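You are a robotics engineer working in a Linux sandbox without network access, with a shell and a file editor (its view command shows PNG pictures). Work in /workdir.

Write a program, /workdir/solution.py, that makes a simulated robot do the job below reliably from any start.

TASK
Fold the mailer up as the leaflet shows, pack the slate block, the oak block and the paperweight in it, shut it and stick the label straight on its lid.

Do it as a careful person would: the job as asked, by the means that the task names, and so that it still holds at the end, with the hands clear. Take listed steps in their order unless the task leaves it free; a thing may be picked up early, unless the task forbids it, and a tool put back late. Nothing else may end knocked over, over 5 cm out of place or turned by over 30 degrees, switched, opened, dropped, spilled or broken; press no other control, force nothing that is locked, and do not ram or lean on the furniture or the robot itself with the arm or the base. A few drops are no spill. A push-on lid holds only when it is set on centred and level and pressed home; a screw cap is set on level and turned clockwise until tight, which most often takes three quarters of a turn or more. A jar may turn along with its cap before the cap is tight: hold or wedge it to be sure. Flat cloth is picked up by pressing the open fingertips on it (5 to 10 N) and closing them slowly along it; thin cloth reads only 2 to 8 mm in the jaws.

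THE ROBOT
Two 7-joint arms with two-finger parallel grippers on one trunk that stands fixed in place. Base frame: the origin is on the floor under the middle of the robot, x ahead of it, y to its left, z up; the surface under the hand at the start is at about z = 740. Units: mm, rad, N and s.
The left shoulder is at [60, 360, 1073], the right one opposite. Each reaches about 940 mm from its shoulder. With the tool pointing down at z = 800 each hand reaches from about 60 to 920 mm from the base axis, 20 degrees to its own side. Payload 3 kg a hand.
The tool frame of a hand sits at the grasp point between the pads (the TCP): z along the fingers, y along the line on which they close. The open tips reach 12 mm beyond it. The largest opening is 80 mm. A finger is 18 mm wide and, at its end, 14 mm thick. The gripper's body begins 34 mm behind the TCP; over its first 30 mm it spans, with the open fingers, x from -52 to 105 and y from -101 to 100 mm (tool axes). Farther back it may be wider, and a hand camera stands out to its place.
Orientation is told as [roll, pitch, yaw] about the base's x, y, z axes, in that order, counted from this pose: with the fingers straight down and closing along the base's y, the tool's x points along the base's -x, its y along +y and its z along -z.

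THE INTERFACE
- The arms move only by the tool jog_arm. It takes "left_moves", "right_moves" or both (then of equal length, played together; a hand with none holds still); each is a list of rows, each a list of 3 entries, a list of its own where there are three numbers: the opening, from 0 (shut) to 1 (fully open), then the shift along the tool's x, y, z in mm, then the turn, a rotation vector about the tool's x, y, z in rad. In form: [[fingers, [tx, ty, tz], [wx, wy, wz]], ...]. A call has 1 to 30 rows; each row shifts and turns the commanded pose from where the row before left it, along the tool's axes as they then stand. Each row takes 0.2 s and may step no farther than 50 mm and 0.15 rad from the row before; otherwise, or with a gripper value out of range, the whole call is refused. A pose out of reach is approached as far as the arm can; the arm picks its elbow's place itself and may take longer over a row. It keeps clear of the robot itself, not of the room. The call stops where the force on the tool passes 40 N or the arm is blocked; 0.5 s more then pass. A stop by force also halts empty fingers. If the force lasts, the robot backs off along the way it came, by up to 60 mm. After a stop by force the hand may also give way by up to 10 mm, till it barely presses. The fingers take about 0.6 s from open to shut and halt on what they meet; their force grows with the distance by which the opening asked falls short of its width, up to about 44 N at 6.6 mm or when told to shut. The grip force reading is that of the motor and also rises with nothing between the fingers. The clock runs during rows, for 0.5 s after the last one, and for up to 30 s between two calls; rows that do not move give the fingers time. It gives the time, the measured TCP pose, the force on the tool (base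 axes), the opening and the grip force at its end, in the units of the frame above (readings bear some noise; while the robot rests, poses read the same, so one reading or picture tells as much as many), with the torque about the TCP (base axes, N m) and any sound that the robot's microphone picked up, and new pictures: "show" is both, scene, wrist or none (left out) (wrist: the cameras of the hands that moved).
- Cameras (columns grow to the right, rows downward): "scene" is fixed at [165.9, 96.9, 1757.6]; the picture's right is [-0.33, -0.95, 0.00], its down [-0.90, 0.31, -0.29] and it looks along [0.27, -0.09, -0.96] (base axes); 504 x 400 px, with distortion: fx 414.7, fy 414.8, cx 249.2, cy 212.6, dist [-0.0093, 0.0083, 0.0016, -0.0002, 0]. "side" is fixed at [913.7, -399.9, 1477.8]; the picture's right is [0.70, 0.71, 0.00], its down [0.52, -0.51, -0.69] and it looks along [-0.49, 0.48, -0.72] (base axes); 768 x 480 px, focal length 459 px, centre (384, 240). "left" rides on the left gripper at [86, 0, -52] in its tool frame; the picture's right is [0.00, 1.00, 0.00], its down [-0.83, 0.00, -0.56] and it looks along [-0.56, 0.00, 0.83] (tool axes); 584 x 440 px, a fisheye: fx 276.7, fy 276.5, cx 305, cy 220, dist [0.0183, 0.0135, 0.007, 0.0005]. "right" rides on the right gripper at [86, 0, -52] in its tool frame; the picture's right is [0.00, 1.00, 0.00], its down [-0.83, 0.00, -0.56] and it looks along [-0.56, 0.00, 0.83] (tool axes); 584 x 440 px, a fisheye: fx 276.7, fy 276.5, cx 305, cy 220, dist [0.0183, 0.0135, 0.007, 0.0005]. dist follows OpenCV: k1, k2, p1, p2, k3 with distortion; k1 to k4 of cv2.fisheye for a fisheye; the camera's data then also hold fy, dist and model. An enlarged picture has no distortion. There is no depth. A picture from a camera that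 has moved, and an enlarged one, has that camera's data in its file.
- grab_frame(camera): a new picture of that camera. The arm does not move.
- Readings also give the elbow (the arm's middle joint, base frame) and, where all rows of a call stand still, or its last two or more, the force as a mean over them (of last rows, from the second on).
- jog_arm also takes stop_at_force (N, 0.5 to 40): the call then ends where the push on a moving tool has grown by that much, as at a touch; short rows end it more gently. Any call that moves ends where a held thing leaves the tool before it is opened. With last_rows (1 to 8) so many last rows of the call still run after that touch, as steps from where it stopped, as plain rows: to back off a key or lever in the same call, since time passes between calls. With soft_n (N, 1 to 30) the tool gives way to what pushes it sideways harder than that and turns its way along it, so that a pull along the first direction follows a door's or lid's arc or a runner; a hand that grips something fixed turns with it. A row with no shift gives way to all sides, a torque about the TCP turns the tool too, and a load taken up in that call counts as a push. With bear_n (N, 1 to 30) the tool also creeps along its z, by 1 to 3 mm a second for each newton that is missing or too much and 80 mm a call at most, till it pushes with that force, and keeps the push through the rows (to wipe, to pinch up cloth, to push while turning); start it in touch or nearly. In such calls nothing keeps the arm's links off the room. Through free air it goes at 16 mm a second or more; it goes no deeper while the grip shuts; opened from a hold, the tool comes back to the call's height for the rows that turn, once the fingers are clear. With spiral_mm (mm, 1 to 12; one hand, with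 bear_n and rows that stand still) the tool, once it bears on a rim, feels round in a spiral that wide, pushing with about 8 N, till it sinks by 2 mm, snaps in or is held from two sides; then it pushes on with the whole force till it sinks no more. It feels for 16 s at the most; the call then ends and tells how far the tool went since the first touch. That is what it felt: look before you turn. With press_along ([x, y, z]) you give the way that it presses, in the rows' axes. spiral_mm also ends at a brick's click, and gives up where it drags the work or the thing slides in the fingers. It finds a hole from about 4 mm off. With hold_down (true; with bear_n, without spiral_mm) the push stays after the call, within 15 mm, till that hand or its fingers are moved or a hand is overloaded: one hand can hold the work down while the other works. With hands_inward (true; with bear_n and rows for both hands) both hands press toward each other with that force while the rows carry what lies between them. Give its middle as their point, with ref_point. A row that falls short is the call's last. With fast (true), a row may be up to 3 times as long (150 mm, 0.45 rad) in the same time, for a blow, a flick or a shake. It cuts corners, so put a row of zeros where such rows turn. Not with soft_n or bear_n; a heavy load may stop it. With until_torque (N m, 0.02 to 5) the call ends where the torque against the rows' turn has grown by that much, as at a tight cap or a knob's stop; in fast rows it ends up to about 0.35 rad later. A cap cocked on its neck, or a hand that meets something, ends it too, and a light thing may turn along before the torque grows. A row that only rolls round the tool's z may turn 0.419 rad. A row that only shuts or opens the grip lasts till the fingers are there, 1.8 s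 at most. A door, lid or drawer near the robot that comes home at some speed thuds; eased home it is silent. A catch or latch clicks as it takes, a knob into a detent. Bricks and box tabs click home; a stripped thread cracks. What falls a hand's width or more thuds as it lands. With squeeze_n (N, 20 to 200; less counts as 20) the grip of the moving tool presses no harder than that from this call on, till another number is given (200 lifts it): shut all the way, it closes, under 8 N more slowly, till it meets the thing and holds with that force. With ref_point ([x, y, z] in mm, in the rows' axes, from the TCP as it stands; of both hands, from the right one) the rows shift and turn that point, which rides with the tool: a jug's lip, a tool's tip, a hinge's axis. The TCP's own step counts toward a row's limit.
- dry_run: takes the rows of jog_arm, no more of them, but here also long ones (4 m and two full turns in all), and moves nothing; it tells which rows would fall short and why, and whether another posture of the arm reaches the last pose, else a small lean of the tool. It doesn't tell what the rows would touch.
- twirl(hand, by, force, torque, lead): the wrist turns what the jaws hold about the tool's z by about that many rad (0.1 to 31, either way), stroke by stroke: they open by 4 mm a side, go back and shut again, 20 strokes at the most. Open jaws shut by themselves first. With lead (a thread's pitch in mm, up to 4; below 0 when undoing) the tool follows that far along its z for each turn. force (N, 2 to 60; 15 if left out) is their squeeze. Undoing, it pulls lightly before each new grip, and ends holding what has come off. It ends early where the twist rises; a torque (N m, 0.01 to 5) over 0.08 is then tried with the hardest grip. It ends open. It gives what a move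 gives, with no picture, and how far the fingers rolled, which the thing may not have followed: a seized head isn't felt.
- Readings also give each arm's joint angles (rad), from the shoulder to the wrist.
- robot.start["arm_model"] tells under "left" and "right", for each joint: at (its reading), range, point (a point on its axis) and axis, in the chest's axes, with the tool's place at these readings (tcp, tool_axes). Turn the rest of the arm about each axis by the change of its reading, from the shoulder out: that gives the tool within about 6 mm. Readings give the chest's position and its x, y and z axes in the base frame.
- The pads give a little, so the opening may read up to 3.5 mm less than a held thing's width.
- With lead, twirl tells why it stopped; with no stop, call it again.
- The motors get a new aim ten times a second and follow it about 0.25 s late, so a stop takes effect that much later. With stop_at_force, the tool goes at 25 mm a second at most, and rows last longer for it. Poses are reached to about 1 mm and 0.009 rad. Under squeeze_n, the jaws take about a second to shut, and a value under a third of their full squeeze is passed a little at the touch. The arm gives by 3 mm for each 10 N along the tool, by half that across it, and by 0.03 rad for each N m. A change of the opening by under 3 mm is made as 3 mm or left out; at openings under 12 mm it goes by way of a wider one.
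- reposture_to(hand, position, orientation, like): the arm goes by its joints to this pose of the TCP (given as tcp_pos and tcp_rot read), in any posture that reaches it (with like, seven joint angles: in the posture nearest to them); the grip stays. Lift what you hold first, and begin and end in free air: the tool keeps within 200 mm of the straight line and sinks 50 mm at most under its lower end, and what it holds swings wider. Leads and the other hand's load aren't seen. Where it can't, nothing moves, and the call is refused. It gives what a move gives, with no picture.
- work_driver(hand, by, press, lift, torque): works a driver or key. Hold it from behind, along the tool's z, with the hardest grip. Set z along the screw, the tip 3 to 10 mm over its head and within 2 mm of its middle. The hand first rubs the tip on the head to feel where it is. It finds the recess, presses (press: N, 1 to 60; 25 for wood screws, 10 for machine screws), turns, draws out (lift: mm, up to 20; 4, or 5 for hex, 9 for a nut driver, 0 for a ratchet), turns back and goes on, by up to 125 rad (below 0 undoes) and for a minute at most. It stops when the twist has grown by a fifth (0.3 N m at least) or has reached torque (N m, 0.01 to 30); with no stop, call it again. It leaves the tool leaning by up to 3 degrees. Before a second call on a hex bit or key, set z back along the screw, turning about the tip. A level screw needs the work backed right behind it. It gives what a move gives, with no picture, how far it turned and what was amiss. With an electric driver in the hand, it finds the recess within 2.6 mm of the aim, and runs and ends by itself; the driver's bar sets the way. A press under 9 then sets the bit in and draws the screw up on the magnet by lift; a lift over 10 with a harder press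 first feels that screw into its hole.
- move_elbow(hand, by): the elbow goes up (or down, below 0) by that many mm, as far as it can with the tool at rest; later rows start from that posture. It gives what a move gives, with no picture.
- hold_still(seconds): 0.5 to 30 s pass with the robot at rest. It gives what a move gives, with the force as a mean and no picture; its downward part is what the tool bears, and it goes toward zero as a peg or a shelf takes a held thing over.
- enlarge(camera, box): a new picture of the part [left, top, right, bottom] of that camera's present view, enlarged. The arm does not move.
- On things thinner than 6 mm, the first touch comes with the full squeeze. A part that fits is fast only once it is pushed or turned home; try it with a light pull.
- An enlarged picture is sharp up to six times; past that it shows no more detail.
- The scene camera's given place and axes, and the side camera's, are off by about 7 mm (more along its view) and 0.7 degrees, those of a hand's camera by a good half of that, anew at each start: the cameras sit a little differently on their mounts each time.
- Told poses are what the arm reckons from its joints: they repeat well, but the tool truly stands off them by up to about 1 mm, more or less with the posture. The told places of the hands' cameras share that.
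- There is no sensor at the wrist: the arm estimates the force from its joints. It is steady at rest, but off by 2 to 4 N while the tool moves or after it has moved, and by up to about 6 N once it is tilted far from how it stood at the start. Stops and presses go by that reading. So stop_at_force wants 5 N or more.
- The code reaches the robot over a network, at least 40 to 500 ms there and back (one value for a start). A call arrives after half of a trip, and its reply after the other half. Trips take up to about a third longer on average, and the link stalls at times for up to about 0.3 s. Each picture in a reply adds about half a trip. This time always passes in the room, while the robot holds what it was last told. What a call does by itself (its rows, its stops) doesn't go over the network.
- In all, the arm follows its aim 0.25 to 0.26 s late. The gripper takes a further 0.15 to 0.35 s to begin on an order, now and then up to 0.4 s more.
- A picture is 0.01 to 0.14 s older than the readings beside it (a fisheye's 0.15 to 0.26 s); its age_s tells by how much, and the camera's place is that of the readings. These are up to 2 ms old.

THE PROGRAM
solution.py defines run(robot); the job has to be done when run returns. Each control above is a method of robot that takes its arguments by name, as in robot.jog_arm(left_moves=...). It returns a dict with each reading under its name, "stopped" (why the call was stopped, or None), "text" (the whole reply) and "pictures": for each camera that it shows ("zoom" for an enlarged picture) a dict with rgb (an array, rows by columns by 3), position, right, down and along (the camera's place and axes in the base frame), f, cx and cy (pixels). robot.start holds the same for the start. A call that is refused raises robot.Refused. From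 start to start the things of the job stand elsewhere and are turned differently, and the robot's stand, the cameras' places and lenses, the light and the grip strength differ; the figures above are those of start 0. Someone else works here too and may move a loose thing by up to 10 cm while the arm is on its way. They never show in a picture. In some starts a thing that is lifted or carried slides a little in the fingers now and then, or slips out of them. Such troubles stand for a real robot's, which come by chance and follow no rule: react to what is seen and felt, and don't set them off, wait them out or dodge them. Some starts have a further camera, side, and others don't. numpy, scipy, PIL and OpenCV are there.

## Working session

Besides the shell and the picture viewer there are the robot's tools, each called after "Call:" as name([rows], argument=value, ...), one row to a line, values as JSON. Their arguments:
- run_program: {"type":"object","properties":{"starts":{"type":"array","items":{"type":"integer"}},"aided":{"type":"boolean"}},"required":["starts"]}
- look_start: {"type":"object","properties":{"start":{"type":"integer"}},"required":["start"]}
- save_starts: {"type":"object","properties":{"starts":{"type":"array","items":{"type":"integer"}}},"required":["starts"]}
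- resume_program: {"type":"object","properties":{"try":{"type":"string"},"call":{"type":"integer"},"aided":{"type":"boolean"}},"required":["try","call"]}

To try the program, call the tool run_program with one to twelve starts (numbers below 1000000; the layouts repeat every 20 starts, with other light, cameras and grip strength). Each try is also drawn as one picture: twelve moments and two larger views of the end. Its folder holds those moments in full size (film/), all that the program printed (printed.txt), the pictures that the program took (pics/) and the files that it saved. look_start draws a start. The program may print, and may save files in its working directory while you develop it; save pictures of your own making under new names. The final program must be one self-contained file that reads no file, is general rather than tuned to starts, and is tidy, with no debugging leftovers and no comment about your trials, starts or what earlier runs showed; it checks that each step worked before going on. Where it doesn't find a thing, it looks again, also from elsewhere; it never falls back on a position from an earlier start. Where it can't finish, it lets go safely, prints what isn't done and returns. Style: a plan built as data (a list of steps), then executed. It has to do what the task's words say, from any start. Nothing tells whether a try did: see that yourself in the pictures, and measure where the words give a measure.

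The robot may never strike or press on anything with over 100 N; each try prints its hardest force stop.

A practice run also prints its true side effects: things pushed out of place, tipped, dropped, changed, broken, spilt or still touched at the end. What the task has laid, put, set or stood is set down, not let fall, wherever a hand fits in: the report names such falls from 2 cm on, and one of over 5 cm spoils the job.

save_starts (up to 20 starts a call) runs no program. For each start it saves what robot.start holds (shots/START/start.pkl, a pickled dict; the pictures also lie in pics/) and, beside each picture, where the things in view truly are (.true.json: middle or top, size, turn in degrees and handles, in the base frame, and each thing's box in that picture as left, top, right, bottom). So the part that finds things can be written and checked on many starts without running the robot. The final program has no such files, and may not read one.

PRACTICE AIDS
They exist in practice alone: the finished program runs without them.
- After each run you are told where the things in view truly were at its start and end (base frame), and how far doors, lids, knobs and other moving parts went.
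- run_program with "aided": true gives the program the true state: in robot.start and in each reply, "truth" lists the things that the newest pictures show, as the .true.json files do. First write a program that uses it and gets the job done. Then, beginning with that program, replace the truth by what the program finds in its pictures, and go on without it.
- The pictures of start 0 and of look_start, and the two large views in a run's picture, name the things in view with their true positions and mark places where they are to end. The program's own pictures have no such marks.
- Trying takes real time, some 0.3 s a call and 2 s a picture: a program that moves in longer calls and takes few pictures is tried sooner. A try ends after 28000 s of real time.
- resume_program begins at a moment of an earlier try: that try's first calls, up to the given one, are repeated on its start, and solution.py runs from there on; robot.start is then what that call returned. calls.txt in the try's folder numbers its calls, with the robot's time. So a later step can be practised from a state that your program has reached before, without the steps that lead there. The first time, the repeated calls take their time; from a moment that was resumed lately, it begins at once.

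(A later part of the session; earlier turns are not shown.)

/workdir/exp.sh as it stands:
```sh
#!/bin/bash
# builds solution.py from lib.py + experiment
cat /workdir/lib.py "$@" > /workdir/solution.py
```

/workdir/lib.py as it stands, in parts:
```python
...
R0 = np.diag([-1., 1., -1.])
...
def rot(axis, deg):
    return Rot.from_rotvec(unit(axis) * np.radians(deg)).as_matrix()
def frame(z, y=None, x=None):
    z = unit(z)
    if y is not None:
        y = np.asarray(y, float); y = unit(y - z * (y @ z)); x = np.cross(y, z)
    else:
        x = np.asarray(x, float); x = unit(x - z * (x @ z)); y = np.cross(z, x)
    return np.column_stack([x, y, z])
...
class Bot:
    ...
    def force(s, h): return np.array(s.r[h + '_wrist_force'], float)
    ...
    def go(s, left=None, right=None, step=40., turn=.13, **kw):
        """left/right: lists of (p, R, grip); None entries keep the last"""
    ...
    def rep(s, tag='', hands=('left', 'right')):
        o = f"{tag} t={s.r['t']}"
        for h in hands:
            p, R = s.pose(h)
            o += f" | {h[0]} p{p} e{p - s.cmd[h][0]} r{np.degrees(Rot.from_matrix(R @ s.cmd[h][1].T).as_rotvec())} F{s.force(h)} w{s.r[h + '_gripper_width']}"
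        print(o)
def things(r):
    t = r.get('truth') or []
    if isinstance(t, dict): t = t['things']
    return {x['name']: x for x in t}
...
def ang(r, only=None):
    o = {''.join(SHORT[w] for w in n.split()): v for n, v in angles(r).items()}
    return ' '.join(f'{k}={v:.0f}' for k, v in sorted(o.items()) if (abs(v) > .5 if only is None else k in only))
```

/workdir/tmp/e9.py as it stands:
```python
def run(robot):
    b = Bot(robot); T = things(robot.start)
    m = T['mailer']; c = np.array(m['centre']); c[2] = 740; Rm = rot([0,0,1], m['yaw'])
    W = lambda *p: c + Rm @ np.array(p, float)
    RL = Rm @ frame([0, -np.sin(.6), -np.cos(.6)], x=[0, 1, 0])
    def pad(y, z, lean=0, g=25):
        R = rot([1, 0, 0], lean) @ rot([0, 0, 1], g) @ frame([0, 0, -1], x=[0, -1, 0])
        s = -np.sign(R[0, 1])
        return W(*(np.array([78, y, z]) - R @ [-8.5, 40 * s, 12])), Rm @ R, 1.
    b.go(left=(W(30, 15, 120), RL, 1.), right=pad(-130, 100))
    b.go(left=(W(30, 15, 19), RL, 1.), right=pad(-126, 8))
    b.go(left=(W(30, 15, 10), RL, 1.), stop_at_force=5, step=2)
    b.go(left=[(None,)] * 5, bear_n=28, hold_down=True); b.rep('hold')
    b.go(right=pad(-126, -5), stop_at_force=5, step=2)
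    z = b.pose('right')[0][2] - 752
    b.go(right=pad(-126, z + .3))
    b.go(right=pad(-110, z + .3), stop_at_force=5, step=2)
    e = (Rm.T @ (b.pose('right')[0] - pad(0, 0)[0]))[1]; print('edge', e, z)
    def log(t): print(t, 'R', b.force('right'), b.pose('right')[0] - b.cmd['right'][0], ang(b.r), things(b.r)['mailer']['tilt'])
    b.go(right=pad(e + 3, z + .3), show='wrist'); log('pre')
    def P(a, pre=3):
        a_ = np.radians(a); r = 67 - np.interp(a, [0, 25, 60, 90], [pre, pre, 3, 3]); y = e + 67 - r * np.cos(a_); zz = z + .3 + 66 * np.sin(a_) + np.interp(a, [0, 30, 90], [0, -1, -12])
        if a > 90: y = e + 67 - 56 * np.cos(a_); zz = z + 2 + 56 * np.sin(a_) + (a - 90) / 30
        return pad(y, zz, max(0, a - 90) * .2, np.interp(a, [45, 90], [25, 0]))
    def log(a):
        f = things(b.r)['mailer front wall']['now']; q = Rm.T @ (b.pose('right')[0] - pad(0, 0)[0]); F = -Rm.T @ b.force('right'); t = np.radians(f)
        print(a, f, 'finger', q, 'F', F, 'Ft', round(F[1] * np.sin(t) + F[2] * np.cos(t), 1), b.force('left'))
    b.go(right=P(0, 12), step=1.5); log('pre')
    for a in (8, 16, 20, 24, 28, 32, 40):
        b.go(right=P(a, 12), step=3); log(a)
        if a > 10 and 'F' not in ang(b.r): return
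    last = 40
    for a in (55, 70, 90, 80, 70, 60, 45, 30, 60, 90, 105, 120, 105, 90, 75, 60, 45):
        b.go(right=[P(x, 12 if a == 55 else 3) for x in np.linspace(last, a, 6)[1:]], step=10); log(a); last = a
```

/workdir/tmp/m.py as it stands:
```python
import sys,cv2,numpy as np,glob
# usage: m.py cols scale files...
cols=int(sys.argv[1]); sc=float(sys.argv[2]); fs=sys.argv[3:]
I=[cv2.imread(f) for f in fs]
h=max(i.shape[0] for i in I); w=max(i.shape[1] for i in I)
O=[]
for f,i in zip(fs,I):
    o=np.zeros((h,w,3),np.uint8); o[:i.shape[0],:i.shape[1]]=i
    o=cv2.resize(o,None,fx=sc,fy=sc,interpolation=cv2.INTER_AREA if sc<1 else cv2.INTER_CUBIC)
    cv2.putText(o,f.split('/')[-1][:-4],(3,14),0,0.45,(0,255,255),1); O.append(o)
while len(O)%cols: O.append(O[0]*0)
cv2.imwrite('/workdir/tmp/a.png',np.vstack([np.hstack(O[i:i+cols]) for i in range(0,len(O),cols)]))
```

Call:
run_program(starts=[16], aided=true)

```text
start 16: the program ran to its end; ended at 19 s after 11 calls; force stops 1, the hardest at 40 N; side effects: gift mailer is still touched; picture: runs/016_start16/film.png
truly, at the start (base frame, mm): mailer middle [525.0, 28.0, 741.0], turned -2.0 degrees; slate block middle [704.0, -99.0, 748.0], turned -112.0 degrees; mailer inside top [525.0, 32.0, 743.0], turned -2.0 degrees; oak block middle [647.0, -202.0, 748.0], turned -29.0 degrees; paperweight middle [492.0, -184.0, 749.0], turned -17.0 degrees; label middle [697.0, 447.0, 815.0], turned -111.0 degrees; mailer right lid wing middle [638.0, 192.0, 741.0], turned to 0.0 degrees (shut 90.0, open 0.0); mailer front wall middle [522.0, -57.0, 741.0], turned to 0.0 degrees (shut 90.0, open 0.0); mailer tuck flap middle [534.0, 276.0, 741.0], turned to -0.0 degrees (shut 90.0, open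 0.0); mailer lid middle [531.0, 196.0, 741.0], turned to -0.0 degrees (shut 90.0, open 0.0); mailer right front ear middle [635.0, -59.0, 741.0], turned to -0.0 degrees (shut 90.0, open 0.0); mailer right back ear middle [641.0, 108.0, 741.0], turned to 0.0 degrees (shut 90.0, open 0.0); mailer back wall middle [528.0, 113.0, 741.0], turned to -0.0 degrees (shut 90.0, open 0.0); mailer left front ear middle [409.0, -51.0, 741.0], turned to -0.0 degrees (shut 90.0, open 0.0); label feeder middle [735.0, 433.0, 777.0], turned -111.0 degrees; silver polish tin lid middle [605.0, -500.0, 879.0], turned -90.0 degrees
truly, at the end (base frame, mm): mailer middle [524.0, 43.0, 741.0], turned 2.0 degrees; slate block middle [704.0, -99.0, 748.0], turned -112.0 degrees; mailer inside top [524.0, 47.0, 743.0], turned 2.0 degrees; oak block middle [647.0, -202.0, 748.0], turned -29.0 degrees; paperweight middle [492.0, -184.0, 749.0], turned -17.0 degrees; label middle [697.0, 447.0, 815.0], turned -111.0 degrees; mailer right front ear middle [639.0, -37.0, 741.0], turned to 0.0 degrees (shut 90.0, open 0.0); mailer front wall middle [526.0, -41.0, 741.0], turned to 0.0 degrees (shut 90.0, open 0.0); mailer right outer wall middle [651.0, 47.0, 741.0], turned to 0.0 degrees (shut 90.0, open 0.0); mailer back wall middle [522.0, 128.0, 741.0], turned to -0.0 degrees (shut 90.0, open 0.0); mailer right back ear middle [634.0, 130.0, 742.0], turned to 0.0 degrees (shut 90.0, open 0.0); mailer right wall top middle [688.0, 48.0, 741.0], turned to -0.0 degrees (shut 90.0, open 0.0); mailer right inner wall middle [724.0, 49.0, 741.0], turned to -0.0 degrees (shut 90.0, open 0.0); mailer left outer wall middle [397.0, 40.0, 741.0], turned to 0.0 degrees (shut 90.0, open 0.0); mailer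 left front ear middle [414.0, -43.0, 741.0], turned to 0.0 degrees (shut 90.0, open 0.0); mailer left back ear middle [409.0, 124.0, 742.0], turned to 0.0 degrees (shut 90.0, open 0.0)
truly, parts that move: mailer right lid wing turns from 90 (shut) to 0 (open) degrees: 0 at the start, 0 to 0 on the way, 0 at the end; mailer front wall turns from 90 (shut) to 0 (open) degrees: 0 at the start, 0 to 0 on the way, 0 at the end; mailer tuck flap turns from 90 (shut) to 0 (open) degrees: -0 at the start, -0 to -0 on the way, -0 at the end; mailer lid turns from 90 (shut) to 0 (open) degrees: -0 at the start, -0 to -0 on the way, 0 at the end; mailer right front ear turns from 90 (shut) to 0 (open) degrees: -0 at the start, -0 to -0 on the way, 0 at the end; mailer right back ear turns from 90 (shut) to 0 (open) degrees: 0 at the start, 0 to 0 on the way, 0 at the end; mailer back wall turns from 90 (shut) to 0 (open) degrees: -0 at the start, -0 to -0 on the way, -0 at the end; mailer left front ear turns from 90 (shut) to 0 (open) degrees: -0 at the start, -0 to -0 on the way, 0 at the end
STOP stopped in row 5 (left hand): the force on the tool passed its limit at 40 N (the readings are from after the stop); the commanded pose is now the measured one
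hold t=7.8 | l p[558.3  39.1 759.1] e[0. 0. 0.] r[0. 0. 0.] F[ 0.7  0.5 -0.5] w79.9 | r p[638.4 -92.8 760.2] e[-0.3  0.   0.2] r[-0.2  0.1 -0.3] F[ 0.5 -0.4  1.1] w79.9
edge -110.45493579117188 0.0
pre R [ 0.4 -0.1  0. ] [-0.7 -0.4 -0.2]  0
pre -0.0 finger [ -1.1 -98.4   0.6] F [-0.4  0.2 -0.6] Ft -0.6 [ 0.  -0.2 -1.1]
8 0.0 finger [ -0.9 -98.8   9.4] F [-0.7 -1.2  1. ] Ft 1.0 [ 0.1 -0.1 -1. ]
16 0.0 finger [ -0.5 -96.5  17.7] F [-1.3 -1.  -0.8] Ft -0.8 [ 0.  -0.2 -1.2]
```

```bash
cd /workdir; python3 - <<'E'
s=open('tmp/e9.py').read()
s=s.replace("bear_n=28","bear_n=12")
s=s.replace("    b.go(right=P(0, 12), step=1.5)","    b.go(left=(b.cmd['left'][0] + [0, 0, -6],), step=1); b.rep('deeper')\n    b.go(right=P(0, 12), step=1.5)")
open('tmp/e9.py','w').write(s)
E
./exp.sh tmp/e9.py
```

```text
(no output)
```

Call:
run_program(starts=[16], aided=true)

```text
start 16: the program ran to its end; ended at 56 s after 34 calls; force stops 0; side effects: gift mailer is still touched; picture: runs/017_start16/film.png
truly, at the start (base frame, mm): mailer middle [525.0, 28.0, 741.0], turned -2.0 degrees; slate block middle [704.0, -99.0, 748.0], turned -112.0 degrees; mailer inside top [525.0, 32.0, 743.0], turned -2.0 degrees; oak block middle [647.0, -202.0, 748.0], turned -29.0 degrees; paperweight middle [492.0, -184.0, 749.0], turned -17.0 degrees; label middle [697.0, 447.0, 815.0], turned -111.0 degrees; mailer right lid wing middle [638.0, 192.0, 741.0], turned to 0.0 degrees (shut 90.0, open 0.0); mailer front wall middle [522.0, -57.0, 741.0], turned to 0.0 degrees (shut 90.0, open 0.0); mailer tuck flap middle [534.0, 276.0, 741.0], turned to -0.0 degrees (shut 90.0, open 0.0); mailer lid middle [531.0, 196.0, 741.0], turned to -0.0 degrees (shut 90.0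, open 0.0); mailer right front ear middle [635.0, -59.0, 741.0], turned to -0.0 degrees (shut 90.0, open 0.0); mailer right back ear middle [641.0, 108.0, 741.0], turned to 0.0 degrees (shut 90.0, open 0.0); mailer back wall middle [528.0, 113.0, 741.0], turned to -0.0 degrees (shut 90.0, open 0.0); mailer left front ear middle [409.0, -51.0, 741.0], turned to -0.0 degrees (shut 90.0, open 0.0); label feeder middle [735.0, 433.0, 777.0], turned -111.0 degrees; silver polish tin lid middle [605.0, -500.0, 879.0], turned -90.0 degrees
truly, at the end (base frame, mm): mailer middle [527.0, 27.0, 741.0], turned -1.0 degrees; slate block middle [704.0, -99.0, 748.0], turned -112.0 degrees; mailer inside top [527.0, 31.0, 743.0], turned -1.0 degrees; oak block middle [647.0, -202.0, 748.0], turned -29.0 degrees; paperweight middle [492.0, -184.0, 749.0], turned -17.0 degrees; label middle [697.0, 447.0, 815.0], turned -111.0 degrees; mailer right front ear middle [637.0, -59.0, 747.0], turned to 0.0 degrees (shut 90.0, open 0.0); mailer back wall middle [529.0, 112.0, 741.0], turned to 0.0 degrees (shut 90.0, open 0.0); mailer right outer wall middle [654.0, 23.0, 742.0], turned to 0.0 degrees (shut 90.0, open 0.0); mailer front wall middle [525.0, -57.0, 747.0], turned to 10.1 degrees (shut 90.0, open 0.0); mailer right back ear middle [642.0, 107.0, 742.0], turned to 0.0 degrees (shut 90.0, open 0.0); mailer right wall top middle [691.0, 23.0, 742.0], turned to -0.0 degrees (shut 90.0, open 0.0); mailer right inner wall middle [727.0, 22.0, 742.0], turned to -0.0 degrees (shut 90.0, open 0.0); mailer lid middle [531.0, 195.0, 742.0], turned to -0.0 degrees (shut 90.0, open 0.0); mailer left outer wall middle [400.0, 30.0, 742.0], turned to 0.0 degrees (shut 90.0, open 0.0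); mailer left back ear middle [417.0, 113.0, 742.0], turned to 0.0 degrees (shut 90.0, open 0.0)
truly, parts that move: mailer right lid wing turns from 90 (shut) to 0 (open) degrees: 0 at the start, 0 to 0 on the way, 0 at the end; mailer front wall turns from 90 (shut) to 0 (open) degrees: 0 at the start, 0 to 31.2 on the way, 10.1 at the end; mailer tuck flap turns from 90 (shut) to 0 (open) degrees: -0 at the start, -0 to -0 on the way, -0 at the end; mailer lid turns from 90 (shut) to 0 (open) degrees: -0 at the start, -0 to -0 on the way, -0 at the end; mailer right front ear turns from 90 (shut) to 0 (open) degrees: -0 at the start, -0 to -0 on the way, 0 at the end; mailer right back ear turns from 90 (shut) to 0 (open) degrees: 0 at the start, 0 to 0 on the way, 0 at the end; mailer back wall turns from 90 (shut) to 0 (open) degrees: -0 at the start, -0 to -0 on the way, 0 at the end; mailer left front ear turns from 90 (shut) to 0 (open) degrees: -0 at the start, -0 to -0 on the way, -0 at the end
hold t=8.0 | l p[556.6  40.  758.4] e[ 1.4 -2.1 -0.1] r[ 0.1 -0.   0. ] F[ 1.   3.6 11.3] w79.9 | r p[638.1 -92.6 760.4] e[-0.6  0.2  0.4] r[-0.2  0.1 -0.3] F[ 0.6 -0.9  1. ] w79.9
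edge -120.15251676292736 0.0
pre R [ 0.3 -6.1  1.5] [-0.  -2.3 -0.3]  0
deeper t=15.7 | l p[556.6  39.9 758.2] e[ 1.4 -2.2  5.7] r[0.1 0.1 0.1] F[-2.9  5.1 26.9] w79.9 | r p[639.  -86.2 752. ] e[-0.  -2.2 -0.3] r[-0.1 -0.   0.5] F[ 1.2 -6.2  0.2] w79.9
pre 0.1 finger [   1.7 -117.3    0.2] F [-2.5 18.6 -0.2] Ft -0.2 [-3.1  8.  26.4]
8 6.7 finger [   1.9 -116.1    7.7] F [-3.9 15.5 -0.1] Ft 1.7 [-2.9  8.4 25.9]
16 15.0 finger [   2.  -114.4   17.4] F [-1.9 16.   0.4] Ft 4.5 [-3.3  9.  26.7]
20 19.1 finger [   2.  -113.    21.7] F [-3.  15.5 -0.8] Ft 4.3 [-3.   8.8 26.2]
24 23.4 finger [   2.1 -111.1   26.6] F [-2.7 15.  -2.3] Ft 3.9 [-3.3  9.  26.5]
28 27.7 finger [   2.  -109.2   31.4] F [-2.6 14.4 -2.6] Ft 4.4 [-3.   8.8 26.3]
32 31.2 finger [   1.5 -107.    35.6] F [-3.1 12.1 -2.5] Ft 4.1 [-3.5  9.3 27.3]
40 10.1 finger [ -1.1 -97.9  40.4] F [ 0.2 -0.5 -0.3] Ft -0.4 [-3.1  9.  26.6]
55 10.1 finger [ -0.5 -92.5  49. ] F [ 0.1  0.2 -0.4] Ft -0.4 [-2.7  8.2 26.4]
70 10.1 finger [  0.5 -84.7  53.5] F [ 0.  -0.1 -0.3] Ft -0.3 [-2.4  7.8 26. ]
90 10.1 finger [ -0.4 -71.2  54.4] F [-0.4  0.3 -0.2] Ft -0.1 [-2.6  8.1 26.6]
80 10.1 finger [  0.7 -77.9  55. ] F [ 0.4 -1.   0.7] Ft 0.5 [-2.1  7.4 26.3]
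70 10.1 finger [  0.6 -85.   53.9] F [ 0.1 -0.6  0.1] Ft -0.0 [-2.2  7.5 26.6]
60 10.1 finger [  0.8 -91.   50.4] F [-0.6 -1.6 -1.2] Ft -1.5 [-2.1  7.4 26.8]
45 10.1 finger [ -0.4 -98.3  43.2] F [ 0.1 -1.8 -1.4] Ft -1.7 [-1.8  7.3 26.7]
30 10.1 finger [  -0.7 -108.7   31.6] F [-0.4 -0.5 -0.2] Ft -0.3 [-1.9  7.1 26.5]
60 10.1 finger [  0.5 -90.9  50.6] F [0.6 0.2 0.2] Ft 0.2 [-2.   7.1 26.7]
90 10.1 finger [ -0.1 -70.7  53.5] F [-0.6 -0.3  0.1] Ft 0.0 [-1.7  6.8 26.7]
105 10.1 finger [  0.3 -56.6  55.3] F [ 0.6 -0.2 -0.5] Ft -0.5 [-0.9  6.1 25.4]
120 10.1 finger [ -0.5 -43.9  50.3] F [-0.  -1.7 -0.4] Ft -0.7 [-1.1  6.6 26.3]
105 10.1 finger [  0.2 -57.6  55.6] F [ 0.5 -0.3  0.5] Ft 0.4 [-0.9  6.2 25.8]
90 10.1 finger [ -0.5 -71.3  53.5] F [ 0.5 -1.1 -0.8] Ft -1.0 [-1.   6.2 25.8]
75 10.1 finger [  0.8 -82.   53.9] F [ 0.7 -0.8  0.3] Ft 0.2 [-0.9  6.4 26.2]
60 10.1 finger [  0.4 -91.3  50.5] F [0.1 0.3 0.8] Ft 0.8 [-0.8  5.9 25.9]
45 10.1 finger [ -0.4 -99.1  42.7] F [ 0.4 -0.6  0.3] Ft 0.2 [-1.2  6.  26.4]
```

```bash
cd /workdir
python3 - <<'E'
s=open('tmp/e9.py').read()
i=s.index("    for a in (8, 16, 20")
s=s[:i]+'''    b.go(right=[P(a, 12) for a in (8, 16, 22, 28)], step=3); log(28)
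    b.go(right=[P(22, 10), P(16, 8), P(10, 3), P(10, -8)], step=3); log('rest')
    def ramp(a, lean=20):
        # tip corner 10 mm below the edge, on the outer face
        t = np.radians(a); u = np.array([0, -np.cos(t), np.sin(t)]); n = np.array([0, -np.sin(t), -np.cos(t)])
        R = rot([1, 0, 0], lean) @ frame([0, 0, -1], x=[0, -1, 0])
        h = np.array([20, e + 67, 1.5])
        if a + lean < 90:
            tip = h + 67 * u + 1.5 * n + R[:, 2] * min(12, (67 * np.sin(t) - 18 * np.sin(np.radians(lean)) - 1))
        else: tip = h + 55 * u + 1.5 * n
        return W(*(tip - R @ [-9, 0, 12])), Rm @ R, 0.
    p = ramp(8, 15)
    b.go(right=[(b.cmd['right'][0] + [0, -20, 30],), (p[0] + [0, -15, 30], p[1], 0.), (p[0] + [0, -15, 0],)], step=8)
    b.go(right=p, step=2)
    def log(a):
        f = things(b.r)['mailer front wall']['now']; F = -Rm.T @ b.force('right'); t = np.radians(f)
        print(a, f, 'F', F, 'Ft', round(F[1] * np.sin(t) + F[2] * np.cos(t), 1))
    last = 8
    for a in (20, 45, 10, 60, 15, 90, 75, 60, 45, 20, 120, 90, 60, 30, 140, 100, 50):
        b.go(right=[ramp(x, 15) for x in np.linspace(last, a, 2 + abs(a - last) // 5)[1:]], step=10); log(a); last = a
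        if a == 45 and 'F' not in ang(b.r): return
    b.r = robot.hold_still(seconds=20); log('wait')
    b.go(right=(b.cmd['right'][0] + [0, -50, 80],), left=(b.cmd['left'][0] + [0, 20, 80],), step=10)
    def campose(pos, R): return np.array(pos) - R @ np.array([86,0,-52.]), R, 1.
    for yaw in (0, 90):
        Rc = frame([0, -1, -.68], x=[0, 0, -1]); 
        Rc = rot([0, 0, 1], -90) @ rot([0, 1, 0], -56) @ R0
        b.go(right=([520, -150, 900], rot([0, 0, 1], yaw) @ R0, 1.), left=campose([520, 260, 970], Rc), show='wrist')
        robot.enlarge(camera='left', box=[205, 130, 405, 310])
'''
s=s.replace("W(30, 15,","W(30, 30,")
open('tmp/e10.py','w').write(s)
E
./exp.sh tmp/e10.py
```

```text
(no output)
```

Call:
run_program(starts=[16], aided=true)

```text
start 16: the program ran to its end; ended at 105 s after 37 calls; force stops 0; side effects: none; picture: runs/018_start16/film.png
truly, at the start (base frame, mm): mailer middle [525.0, 28.0, 741.0], turned -2.0 degrees; slate block middle [704.0, -99.0, 748.0], turned -112.0 degrees; mailer inside top [525.0, 32.0, 743.0], turned -2.0 degrees; oak block middle [647.0, -202.0, 748.0], turned -29.0 degrees; paperweight middle [492.0, -184.0, 749.0], turned -17.0 degrees; label middle [697.0, 447.0, 815.0], turned -111.0 degrees; mailer right lid wing middle [638.0, 192.0, 741.0], turned to 0.0 degrees (shut 90.0, open 0.0); mailer front wall middle [522.0, -57.0, 741.0], turned to 0.0 degrees (shut 90.0, open 0.0); mailer tuck flap middle [534.0, 276.0, 741.0], turned to -0.0 degrees (shut 90.0, open 0.0); mailer lid middle [531.0, 196.0, 741.0], turned to -0.0 degrees (shut 90.0, open 0.0); mailer right front ear middle [635.0, -59.0, 741.0], turned to -0.0 degrees (shut 90.0, open 0.0); mailer right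 back ear middle [641.0, 108.0, 741.0], turned to 0.0 degrees (shut 90.0, open 0.0); mailer back wall middle [528.0, 113.0, 741.0], turned to -0.0 degrees (shut 90.0, open 0.0); mailer left front ear middle [409.0, -51.0, 741.0], turned to -0.0 degrees (shut 90.0, open 0.0); label feeder middle [735.0, 433.0, 777.0], turned -111.0 degrees; silver polish tin lid middle [605.0, -500.0, 879.0], turned -90.0 degrees
truly, at the end (base frame, mm): mailer middle [527.0, 27.0, 742.0], turned -2.0 degrees; slate block middle [705.0, -100.0, 748.0], turned -112.0 degrees; mailer inside top [527.0, 31.0, 743.0], turned -2.0 degrees; oak block middle [647.0, -202.0, 748.0], turned -29.0 degrees; paperweight middle [492.0, -184.0, 749.0], turned -17.0 degrees; label middle [697.0, 447.0, 815.0], turned -111.0 degrees; mailer front wall middle [525.0, -36.0, 773.0], turned to 69.8 degrees (shut 90.0, open 0.0); mailer left front ear middle [413.0, -33.0, 771.0], turned to -1.2 degrees (shut 90.0, open 0.0); mailer right front ear middle [638.0, -39.0, 771.0], turned to -1.2 degrees (shut 90.0, open 0.0); mailer lid middle [532.0, 195.0, 742.0], turned to -0.0 degrees (shut 90.0, open 0.0); mailer left outer wall middle [400.0, 30.0, 742.0], turned to 0.0 degrees (shut 90.0, open 0.0); mailer back wall middle [529.0, 112.0, 742.0], turned to 0.0 degrees (shut 90.0, open 0.0); mailer right outer wall middle [654.0, 23.0, 742.0], turned to 0.0 degrees (shut 90.0, open 0.0); mailer left lid wing middle [425.0, 198.0, 742.0], turned to 0.0 degrees (shut 90.0, open 0.0); mailer left wall top middle [363.0, 32.0, 742.0], turned to -0.0 degrees (shut 90.0, open 0.0); mailer tuck flap middle [534.0, 275.0, 742.0], turned to 0.0 degrees (shut 90.0, open 0.0)
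truly, parts that move: mailer right lid wing turns from 90 (shut) to 0 (open) degrees: 0 at the start, 0 to 0 on the way, -0 at the end; mailer front wall turns from 90 (shut) to 0 (open) degrees: 0 at the start, 0 to 137.1 on the way, 69.8 at the end; mailer tuck flap turns from 90 (shut) to 0 (open) degrees: -0 at the start, -0 to -0 on the way, 0 at the end; mailer lid turns from 90 (shut) to 0 (open) degrees: -0 at the start, -0 to -0 on the way, -0 at the end; mailer right front ear turns from 90 (shut) to 0 (open) degrees: -0 at the start, -3.9 to -0 on the way, -1.2 at the end; mailer right back ear turns from 90 (shut) to 0 (open) degrees: 0 at the start, 0 to 0 on the way, 0 at the end; mailer back wall turns from 90 (shut) to 0 (open) degrees: -0 at the start, -0 to -0 on the way, 0 at the end; mailer left front ear turns from 90 (shut) to 0 (open) degrees: -0 at the start, -3.9 to -0 on the way, -1.2 at the end
hold t=8.1 | l p[557.2  55.2 758.1] e[ 1.5 -1.9 -0.3] r[ 0.1 -0.  -0. ] F[-0.3  3.4 11.2] w79.9 | r p[638.5 -92.2 760.2] e[-0.2  0.6  0.2] r[-0.1  0.2 -0.3] F[ 0.6 -0.9  0.8] w79.9
edge -119.85269951482164 0.10000000000002274
pre R [-0.1 -5.2  1.1] [ 0.5 -2.8  0. ]  0
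deeper t=15.7 | l p[557.4  55.2 757.9] e[ 1.7 -1.9  5.5] r[ 0.1 -0.   0.2] F[-4.8  4.7 26.5] w79.9 | r p[639.5 -86.4 752.4] e[ 0.5 -2.7  0. ] r[ 0.2  0.1 -0. ] F[ 0.9 -5.2  0.5] w79.9
pre -0.0 finger [   2.6 -116.9    0.4] F [-4.2 17.3 -1.2] Ft -1.2 [-4.6  7.1 26.2]
28 27.5 finger [   2.7 -109.5   31.1] F [-3.7 13.  -2.5] Ft 3.8 [-4.2  7.3 26.2]
rest 9.8 finger [   0.1 -126.    12.2] F [-0.4 -0.6  0.1] Ft -0.0 [-4.   6.7 26.4]
20 14.2 F [2.4 4.2 0.1] Ft 1.1
45 39.5 F [ 4.9 11.1 -4.7] Ft 3.4
10 15.9 F [ 0.1 -1.4 -1.4] Ft -1.7
60 57.8 F [-0.2  3.9  0.2] Ft 3.4
15 26.5 F [ 0.8 -1.5 -0.6] Ft -1.2
90 88.1 F [-0.2  3.3 -0.8] Ft 3.3
75 74.4 F [-0.1  0.6  0.6] Ft 0.7
60 59.4 F [ 0.7 -0.4 -0.3] Ft -0.5
45 44.3 F [ 0.5 -0.3  0. ] Ft -0.2
20 42.9 F [ 1.5 -0.4 -0.4] Ft -0.6
120 118.8 F [ 1.1  2.3 -1.1] Ft 2.6
90 88.7 F [0.3 0.6 0.1] Ft 0.6
60 59.4 F [ 0.1 -0.5 -1.5] Ft -1.2
30 59.4 F [-0.1 -1.2 -0.4] Ft -1.2
140 137.1 F [ 2.7  3.2 -3.7] Ft 4.9
100 98.8 F [-1.   0.8  0.6] Ft 0.7
50 69.9 F [ 1.3 -0.3 -0.3] Ft -0.3
wait 69.9 F [ 1.1 -0.3 -0.3] Ft -0.3
```

```bash
cd /workdir
cd runs/018_start16/pics; ls *zoom.png; python3 /workdir/tmp/m.py 2 1.3 *zoom.png; cat *zoom.json
```

```text
049_zoom.png
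051_zoom.png
{"position": [520.2, 256.8, 964.1], "right": [1.0, -0.0007, 0.0015], "down": [-0.0015, 0.0013, 1.0], "along": [-0.0007, -1.0, 0.0013], "f": 747.5, "cx": 291.8, "cy": 291.8, "age_s": 0.173}{"position": [520.2, 256.7, 963.8], "right": [1.0, -0.0014, 0.0015], "down": [-0.0016, 0.0011, 1.0], "along": [-0.0014, -1.0, 0.0011], "f": 747.5, "cx": 291.8, "cy": 291.8, "age_s": 0.178}
```

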